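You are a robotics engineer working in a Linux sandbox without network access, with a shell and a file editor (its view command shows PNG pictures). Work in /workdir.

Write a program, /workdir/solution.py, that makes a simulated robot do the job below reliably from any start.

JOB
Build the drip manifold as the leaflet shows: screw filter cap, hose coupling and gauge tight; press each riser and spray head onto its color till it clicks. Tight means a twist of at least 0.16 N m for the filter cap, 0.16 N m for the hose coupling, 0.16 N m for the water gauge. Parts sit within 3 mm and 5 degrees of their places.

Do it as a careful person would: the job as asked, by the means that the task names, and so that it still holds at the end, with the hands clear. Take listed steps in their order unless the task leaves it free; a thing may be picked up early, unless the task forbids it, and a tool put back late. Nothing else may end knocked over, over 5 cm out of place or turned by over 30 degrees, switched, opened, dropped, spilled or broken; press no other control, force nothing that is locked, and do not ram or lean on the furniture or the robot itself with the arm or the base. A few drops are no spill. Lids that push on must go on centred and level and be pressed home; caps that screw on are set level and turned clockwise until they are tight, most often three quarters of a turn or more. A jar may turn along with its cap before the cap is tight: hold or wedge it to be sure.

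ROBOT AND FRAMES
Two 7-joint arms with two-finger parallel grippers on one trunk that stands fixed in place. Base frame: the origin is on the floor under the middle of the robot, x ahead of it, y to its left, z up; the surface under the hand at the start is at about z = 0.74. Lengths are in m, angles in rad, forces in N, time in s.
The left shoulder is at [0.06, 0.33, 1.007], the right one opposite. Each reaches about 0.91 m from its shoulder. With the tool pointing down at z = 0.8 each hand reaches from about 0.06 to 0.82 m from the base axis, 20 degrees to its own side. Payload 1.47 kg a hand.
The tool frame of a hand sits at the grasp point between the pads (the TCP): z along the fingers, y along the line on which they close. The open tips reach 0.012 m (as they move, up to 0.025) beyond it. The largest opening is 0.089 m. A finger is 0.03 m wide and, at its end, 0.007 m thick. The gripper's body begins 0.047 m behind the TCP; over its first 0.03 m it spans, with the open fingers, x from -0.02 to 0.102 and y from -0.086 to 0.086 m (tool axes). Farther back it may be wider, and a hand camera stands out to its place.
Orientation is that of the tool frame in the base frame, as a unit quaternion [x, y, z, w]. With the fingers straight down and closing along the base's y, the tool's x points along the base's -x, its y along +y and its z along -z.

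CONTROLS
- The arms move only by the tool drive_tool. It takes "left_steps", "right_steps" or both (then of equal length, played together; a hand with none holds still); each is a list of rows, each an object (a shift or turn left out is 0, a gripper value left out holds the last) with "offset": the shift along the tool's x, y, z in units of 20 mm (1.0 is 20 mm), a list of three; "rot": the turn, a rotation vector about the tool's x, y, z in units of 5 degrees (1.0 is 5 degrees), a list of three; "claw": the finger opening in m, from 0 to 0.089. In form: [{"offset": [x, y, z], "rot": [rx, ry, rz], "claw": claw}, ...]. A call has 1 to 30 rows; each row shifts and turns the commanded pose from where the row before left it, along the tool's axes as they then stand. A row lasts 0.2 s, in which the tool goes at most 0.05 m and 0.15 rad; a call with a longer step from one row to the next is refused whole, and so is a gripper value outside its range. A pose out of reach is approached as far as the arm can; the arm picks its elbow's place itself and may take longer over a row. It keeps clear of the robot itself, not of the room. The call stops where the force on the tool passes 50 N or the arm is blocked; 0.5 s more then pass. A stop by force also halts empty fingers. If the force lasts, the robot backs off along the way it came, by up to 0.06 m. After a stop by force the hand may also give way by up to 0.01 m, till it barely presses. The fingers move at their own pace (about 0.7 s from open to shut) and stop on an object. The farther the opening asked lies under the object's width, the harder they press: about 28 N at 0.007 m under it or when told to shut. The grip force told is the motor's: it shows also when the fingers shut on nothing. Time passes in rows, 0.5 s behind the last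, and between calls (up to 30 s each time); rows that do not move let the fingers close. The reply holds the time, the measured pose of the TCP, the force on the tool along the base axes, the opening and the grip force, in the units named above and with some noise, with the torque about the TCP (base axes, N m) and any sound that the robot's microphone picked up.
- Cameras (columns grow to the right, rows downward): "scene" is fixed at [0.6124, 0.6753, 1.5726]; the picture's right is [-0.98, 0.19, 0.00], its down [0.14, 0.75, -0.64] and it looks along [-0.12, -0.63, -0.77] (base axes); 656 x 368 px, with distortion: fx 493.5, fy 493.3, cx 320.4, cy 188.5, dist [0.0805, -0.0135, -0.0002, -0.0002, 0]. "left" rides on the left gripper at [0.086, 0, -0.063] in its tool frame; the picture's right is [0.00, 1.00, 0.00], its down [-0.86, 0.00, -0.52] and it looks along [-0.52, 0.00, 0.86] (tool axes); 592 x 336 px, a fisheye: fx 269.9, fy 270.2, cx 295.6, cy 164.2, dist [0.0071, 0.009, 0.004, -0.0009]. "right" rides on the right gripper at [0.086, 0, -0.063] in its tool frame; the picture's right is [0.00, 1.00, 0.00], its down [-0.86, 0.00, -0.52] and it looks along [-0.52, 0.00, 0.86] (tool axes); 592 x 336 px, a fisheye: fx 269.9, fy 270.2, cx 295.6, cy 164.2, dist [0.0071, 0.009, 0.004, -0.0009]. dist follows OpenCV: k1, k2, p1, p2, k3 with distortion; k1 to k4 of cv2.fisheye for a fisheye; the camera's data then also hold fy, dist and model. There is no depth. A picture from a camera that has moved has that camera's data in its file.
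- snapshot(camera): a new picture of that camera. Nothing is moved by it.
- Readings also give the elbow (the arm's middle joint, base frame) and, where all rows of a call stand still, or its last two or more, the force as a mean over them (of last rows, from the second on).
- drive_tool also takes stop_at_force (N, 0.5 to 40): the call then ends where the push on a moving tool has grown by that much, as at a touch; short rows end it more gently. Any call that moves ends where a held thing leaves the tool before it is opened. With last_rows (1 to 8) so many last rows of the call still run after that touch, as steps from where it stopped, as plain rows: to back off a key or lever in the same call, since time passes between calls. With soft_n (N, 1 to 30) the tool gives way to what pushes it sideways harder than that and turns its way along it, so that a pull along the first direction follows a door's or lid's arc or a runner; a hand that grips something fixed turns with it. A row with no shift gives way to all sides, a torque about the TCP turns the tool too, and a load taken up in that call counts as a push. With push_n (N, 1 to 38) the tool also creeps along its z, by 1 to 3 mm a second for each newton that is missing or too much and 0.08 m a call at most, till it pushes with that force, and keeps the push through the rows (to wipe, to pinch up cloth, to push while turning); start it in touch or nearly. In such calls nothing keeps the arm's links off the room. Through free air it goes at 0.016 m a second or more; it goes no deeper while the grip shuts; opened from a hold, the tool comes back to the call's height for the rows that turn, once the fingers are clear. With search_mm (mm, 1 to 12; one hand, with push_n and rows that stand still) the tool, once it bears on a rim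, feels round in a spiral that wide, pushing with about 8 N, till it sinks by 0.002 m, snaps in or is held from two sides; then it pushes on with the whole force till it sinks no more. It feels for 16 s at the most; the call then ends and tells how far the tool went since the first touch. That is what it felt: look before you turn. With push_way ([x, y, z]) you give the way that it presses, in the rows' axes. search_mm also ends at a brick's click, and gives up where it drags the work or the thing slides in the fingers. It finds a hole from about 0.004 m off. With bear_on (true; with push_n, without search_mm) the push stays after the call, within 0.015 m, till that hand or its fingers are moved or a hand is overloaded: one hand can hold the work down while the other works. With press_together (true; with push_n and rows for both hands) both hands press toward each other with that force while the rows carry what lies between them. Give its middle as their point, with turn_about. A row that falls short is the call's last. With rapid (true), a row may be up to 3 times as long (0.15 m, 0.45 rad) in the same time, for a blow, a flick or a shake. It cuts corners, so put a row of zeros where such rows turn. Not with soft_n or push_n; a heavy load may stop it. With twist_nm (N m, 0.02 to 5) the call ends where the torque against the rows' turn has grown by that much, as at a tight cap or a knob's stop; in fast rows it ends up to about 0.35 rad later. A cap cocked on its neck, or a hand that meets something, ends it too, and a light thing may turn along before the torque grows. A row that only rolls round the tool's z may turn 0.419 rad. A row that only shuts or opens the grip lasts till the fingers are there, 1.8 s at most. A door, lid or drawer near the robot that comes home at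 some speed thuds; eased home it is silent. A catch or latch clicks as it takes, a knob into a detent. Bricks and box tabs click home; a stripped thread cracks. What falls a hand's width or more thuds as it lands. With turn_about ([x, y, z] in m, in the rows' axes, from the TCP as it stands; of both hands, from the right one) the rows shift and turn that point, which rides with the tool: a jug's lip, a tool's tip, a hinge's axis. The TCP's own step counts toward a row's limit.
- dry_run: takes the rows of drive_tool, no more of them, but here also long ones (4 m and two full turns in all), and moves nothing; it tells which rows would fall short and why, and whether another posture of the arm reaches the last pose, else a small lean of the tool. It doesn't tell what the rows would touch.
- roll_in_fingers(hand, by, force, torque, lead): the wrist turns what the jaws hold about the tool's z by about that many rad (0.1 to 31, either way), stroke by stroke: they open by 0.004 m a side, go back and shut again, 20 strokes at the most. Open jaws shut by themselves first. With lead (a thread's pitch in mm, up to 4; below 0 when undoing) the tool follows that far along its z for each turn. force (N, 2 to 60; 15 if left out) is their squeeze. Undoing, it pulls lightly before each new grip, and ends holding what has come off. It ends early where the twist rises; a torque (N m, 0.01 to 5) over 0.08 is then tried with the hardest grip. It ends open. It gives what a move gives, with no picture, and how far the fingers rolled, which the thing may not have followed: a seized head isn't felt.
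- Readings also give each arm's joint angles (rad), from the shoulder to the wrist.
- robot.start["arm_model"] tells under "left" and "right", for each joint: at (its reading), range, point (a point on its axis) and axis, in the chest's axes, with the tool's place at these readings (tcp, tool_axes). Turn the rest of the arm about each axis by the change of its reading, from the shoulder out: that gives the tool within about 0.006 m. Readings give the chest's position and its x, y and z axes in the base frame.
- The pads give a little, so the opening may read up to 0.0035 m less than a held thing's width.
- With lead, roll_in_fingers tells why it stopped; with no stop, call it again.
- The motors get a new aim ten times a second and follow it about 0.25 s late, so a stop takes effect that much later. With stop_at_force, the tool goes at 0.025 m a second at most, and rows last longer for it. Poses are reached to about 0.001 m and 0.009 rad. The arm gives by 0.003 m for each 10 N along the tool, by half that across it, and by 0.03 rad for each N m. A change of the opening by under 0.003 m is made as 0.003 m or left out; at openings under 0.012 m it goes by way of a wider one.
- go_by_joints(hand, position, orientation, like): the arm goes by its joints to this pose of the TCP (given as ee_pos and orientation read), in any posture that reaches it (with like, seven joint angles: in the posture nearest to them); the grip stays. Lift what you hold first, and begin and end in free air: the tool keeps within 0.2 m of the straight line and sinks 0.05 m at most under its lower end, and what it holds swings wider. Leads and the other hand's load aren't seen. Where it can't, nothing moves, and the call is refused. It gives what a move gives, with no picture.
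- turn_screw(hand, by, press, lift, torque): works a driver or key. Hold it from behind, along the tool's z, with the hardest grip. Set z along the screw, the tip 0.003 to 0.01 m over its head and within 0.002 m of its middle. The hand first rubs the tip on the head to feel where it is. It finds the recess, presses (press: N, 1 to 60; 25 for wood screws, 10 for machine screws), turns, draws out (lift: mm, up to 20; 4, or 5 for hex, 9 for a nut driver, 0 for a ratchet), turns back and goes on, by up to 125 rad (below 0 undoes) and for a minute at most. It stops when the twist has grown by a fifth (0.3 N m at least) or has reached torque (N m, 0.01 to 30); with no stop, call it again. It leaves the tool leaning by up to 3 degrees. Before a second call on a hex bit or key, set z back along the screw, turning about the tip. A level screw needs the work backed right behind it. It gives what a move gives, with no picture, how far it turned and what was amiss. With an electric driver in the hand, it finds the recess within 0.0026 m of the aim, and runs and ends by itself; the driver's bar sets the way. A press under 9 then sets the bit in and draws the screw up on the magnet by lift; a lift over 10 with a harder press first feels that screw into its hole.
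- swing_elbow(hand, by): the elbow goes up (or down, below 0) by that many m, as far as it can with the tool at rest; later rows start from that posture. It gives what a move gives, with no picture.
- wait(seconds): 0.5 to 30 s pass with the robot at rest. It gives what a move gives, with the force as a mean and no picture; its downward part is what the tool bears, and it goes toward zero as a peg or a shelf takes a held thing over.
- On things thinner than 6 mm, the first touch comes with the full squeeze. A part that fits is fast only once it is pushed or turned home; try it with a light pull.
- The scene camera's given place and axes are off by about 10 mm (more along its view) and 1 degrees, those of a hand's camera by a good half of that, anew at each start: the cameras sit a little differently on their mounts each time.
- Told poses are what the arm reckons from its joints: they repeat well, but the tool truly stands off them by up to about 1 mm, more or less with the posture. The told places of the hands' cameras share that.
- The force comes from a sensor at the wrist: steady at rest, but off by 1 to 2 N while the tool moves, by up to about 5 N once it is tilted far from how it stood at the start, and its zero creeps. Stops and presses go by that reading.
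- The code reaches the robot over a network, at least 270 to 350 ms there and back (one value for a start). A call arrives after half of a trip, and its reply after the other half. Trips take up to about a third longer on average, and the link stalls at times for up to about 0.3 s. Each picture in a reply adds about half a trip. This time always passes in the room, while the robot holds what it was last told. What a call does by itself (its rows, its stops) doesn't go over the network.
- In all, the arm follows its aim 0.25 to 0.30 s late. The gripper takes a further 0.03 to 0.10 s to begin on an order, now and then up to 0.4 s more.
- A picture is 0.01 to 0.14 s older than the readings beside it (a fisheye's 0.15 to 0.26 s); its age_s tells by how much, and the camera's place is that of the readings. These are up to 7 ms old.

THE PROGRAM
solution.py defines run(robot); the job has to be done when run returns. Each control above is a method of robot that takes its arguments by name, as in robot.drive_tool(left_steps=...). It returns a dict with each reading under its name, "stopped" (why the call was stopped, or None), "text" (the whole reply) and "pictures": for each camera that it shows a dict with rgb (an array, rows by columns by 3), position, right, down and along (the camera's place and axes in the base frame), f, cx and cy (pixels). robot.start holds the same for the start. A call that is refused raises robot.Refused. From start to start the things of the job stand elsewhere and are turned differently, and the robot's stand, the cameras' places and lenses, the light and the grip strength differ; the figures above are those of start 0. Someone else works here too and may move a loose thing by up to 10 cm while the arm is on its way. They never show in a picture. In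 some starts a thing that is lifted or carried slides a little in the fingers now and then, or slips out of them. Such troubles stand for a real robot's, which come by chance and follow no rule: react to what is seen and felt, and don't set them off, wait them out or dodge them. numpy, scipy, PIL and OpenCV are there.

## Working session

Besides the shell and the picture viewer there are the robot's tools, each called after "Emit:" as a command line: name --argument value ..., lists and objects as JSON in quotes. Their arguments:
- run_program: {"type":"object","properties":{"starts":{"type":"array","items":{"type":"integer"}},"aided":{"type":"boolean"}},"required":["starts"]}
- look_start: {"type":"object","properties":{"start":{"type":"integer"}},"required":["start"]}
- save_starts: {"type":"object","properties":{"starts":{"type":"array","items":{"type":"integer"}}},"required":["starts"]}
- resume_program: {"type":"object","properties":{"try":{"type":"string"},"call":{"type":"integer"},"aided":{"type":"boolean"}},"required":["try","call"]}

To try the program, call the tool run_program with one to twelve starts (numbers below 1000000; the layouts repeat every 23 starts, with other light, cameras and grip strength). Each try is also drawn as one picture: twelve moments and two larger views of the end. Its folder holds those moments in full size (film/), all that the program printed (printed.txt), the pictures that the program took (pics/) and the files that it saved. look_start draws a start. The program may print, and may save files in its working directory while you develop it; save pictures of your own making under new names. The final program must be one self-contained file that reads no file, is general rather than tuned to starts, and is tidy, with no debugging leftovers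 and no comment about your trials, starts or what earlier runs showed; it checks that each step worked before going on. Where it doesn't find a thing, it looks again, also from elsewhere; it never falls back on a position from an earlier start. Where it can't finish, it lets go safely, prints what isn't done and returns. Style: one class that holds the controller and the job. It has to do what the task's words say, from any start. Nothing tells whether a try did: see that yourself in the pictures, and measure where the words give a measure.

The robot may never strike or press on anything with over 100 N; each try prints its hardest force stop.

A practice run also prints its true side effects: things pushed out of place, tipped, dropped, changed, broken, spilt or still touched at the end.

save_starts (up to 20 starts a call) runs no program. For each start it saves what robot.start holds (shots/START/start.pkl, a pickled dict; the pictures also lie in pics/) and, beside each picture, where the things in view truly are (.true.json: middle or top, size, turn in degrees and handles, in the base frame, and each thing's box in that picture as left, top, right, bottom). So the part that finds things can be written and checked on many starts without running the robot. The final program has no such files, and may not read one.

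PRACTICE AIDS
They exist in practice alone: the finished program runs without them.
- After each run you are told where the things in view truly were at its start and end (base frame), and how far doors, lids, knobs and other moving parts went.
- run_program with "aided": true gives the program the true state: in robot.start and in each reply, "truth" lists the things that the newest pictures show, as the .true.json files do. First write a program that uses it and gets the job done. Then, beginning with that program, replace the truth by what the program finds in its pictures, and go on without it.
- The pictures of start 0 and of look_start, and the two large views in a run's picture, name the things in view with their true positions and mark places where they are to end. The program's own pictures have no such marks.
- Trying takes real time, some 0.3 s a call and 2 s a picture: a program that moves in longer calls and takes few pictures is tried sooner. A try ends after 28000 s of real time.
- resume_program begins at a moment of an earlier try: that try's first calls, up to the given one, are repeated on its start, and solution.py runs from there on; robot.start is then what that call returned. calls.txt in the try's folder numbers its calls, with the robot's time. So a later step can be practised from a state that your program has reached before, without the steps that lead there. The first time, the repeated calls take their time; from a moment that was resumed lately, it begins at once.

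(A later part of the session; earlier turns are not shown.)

Emit:
resume_program --try "074_start302" --call 551

```text
start 302: the program ran to its end; ended at 1071 s after 3 calls; force stops 0; side effects: none; picture: runs/075_start302/film.png
truly, at the start (base frame, m): drip manifold middle [0.599, -0.044, 0.78], turned -90.0 degrees; filter screen middle [0.561, 0.215, 0.763], turned 60.0 degrees; filter cap middle [0.666, 0.287, 0.754], turned 108.0 degrees; hose coupling middle [0.504, 0.292, 0.753], turned 138.0 degrees; water gauge middle [0.41, 0.149, 0.759], turned -114.0 degrees; red riser middle [0.448, -0.336, 0.748], turned -151.0 degrees; red spray head middle [0.43, 0.088, 0.748], turned -85.0 degrees; yellow riser middle [0.681, -0.292, 0.787], turned -80.0 degrees; yellow spray head middle [0.487, -0.134, 0.748], turned 54.0 degrees; green riser middle [0.521, -0.32, 0.795], turned -80.0 degrees; green spray head middle [0.768, -0.365, 0.748], turned -19.0 degrees; blue riser middle [0.628, -0.301, 0.802], turned -80.0 degrees; blue spray head middle [0.481, 0.011, 0.748], turned -137.0 degrees; gauge block middle [0.505, 0.07, 0.748], turned -90.0 degrees; riser block middle [0.601, -0.306, 0.749], turned -80.0 degrees; thumb nut middle [0.49, 0.413, 0.747], turned -90.0 degrees
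truly, at the end (base frame, m): drip manifold middle [0.597, -0.041, 0.78], turned -90.0 degrees; filter screen middle [0.597, 0.043, 0.809], turned 46.0 degrees; filter cap middle [0.597, 0.044, 0.824], turned 72.0 degrees; hose coupling middle [0.597, 0.109, 0.822], turned 83.0 degrees; water gauge middle [0.597, -0.026, 0.813], turned -176.0 degrees; red riser middle [0.597, -0.081, 0.823], turned 153.0 degrees; red spray head middle [0.597, -0.081, 0.858], turned 165.0 degrees; yellow riser middle [0.598, -0.118, 0.831], turned -69.0 degrees; yellow spray head middle [0.598, -0.118, 0.873], turned -165.0 degrees; green riser middle [0.598, -0.155, 0.838], turned -4.0 degrees; green spray head middle [0.598, -0.155, 0.888], turned -180.0 degrees; blue riser middle [0.598, -0.192, 0.846], turned -65.0 degrees; blue spray head middle [0.598, -0.192, 0.903], turned -89.0 degrees; end cap middle [0.47, 0.5, 0.747], turned -90.0 degrees; thumb nut middle [0.49, 0.413, 0.747], turned -90.0 degrees; riser block middle [0.601, -0.306, 0.749], turned -80.0 degrees
[0.5971, -0.1928, 1.1253]
```

Emit:
resume_program --try "074_start312" --call 576

```text
start 312: the program ran to its end; ended at 1039 s after 3 calls; force stops 0; side effects: none; picture: runs/076_start312/film.png
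truly, at the start (base frame, m): drip manifold middle [0.605, 0.001, 0.78], turned -90.0 degrees; filter screen middle [0.764, 0.319, 0.763], turned -133.0 degrees; filter cap middle [0.46, 0.218, 0.754], turned 80.0 degrees; hose coupling middle [0.612, 0.294, 0.753], turned 72.0 degrees; water gauge middle [0.637, 0.386, 0.759], turned 133.0 degrees; red riser middle [0.517, -0.145, 0.748], turned 145.0 degrees; red spray head middle [0.439, 0.036, 0.748], turned -99.0 degrees; yellow riser middle [0.623, -0.26, 0.787], turned -85.0 degrees; yellow spray head middle [0.47, -0.189, 0.748], turned 15.0 degrees; green riser middle [0.462, -0.275, 0.795], turned -85.0 degrees; green spray head middle [0.482, 0.01, 0.748], turned 5.0 degrees; blue riser middle [0.569, -0.265, 0.802], turned -85.0 degrees; blue spray head middle [0.806, -0.278, 0.748], turned -143.0 degrees; riser block middle [0.542, -0.268, 0.749], turned -85.0 degrees; gauge block middle [0.505, 0.12, 0.748], turned -90.0 degrees
truly, at the end (base frame, m): drip manifold middle [0.604, 0.001, 0.78], turned -91.0 degrees; filter screen middle [0.605, 0.086, 0.809], turned -118.0 degrees; filter cap middle [0.605, 0.086, 0.824], turned 105.0 degrees; hose coupling middle [0.606, 0.151, 0.822], turned 143.0 degrees; water gauge middle [0.604, 0.016, 0.813], turned 123.0 degrees; red riser middle [0.603, -0.039, 0.823], turned -162.0 degrees; red spray head middle [0.603, -0.039, 0.858], turned 179.0 degrees; yellow riser middle [0.602, -0.076, 0.831], turned -43.0 degrees; yellow spray head middle [0.602, -0.076, 0.873], turned -166.0 degrees; green riser middle [0.602, -0.113, 0.838], turned -28.0 degrees; green spray head middle [0.602, -0.113, 0.888], turned -166.0 degrees; blue riser middle [0.601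, -0.15, 0.846], turned -57.0 degrees; blue spray head middle [0.601, -0.15, 0.903], turned -105.0 degrees; end cap middle [0.47, 0.55, 0.747], turned -90.0 degrees; thumb nut middle [0.49, 0.463, 0.747], turned -90.0 degrees; manifold leaflet middle [0.794, -0.027, 0.873], turned -90.0 degrees
[0.5965, -0.151, 1.1283]
```

```bash
cd /workdir && cp v/final_v6.py solution.py && cmp solution.py runs/074_start312/solution.py && echo restored
```

```text
restored
```

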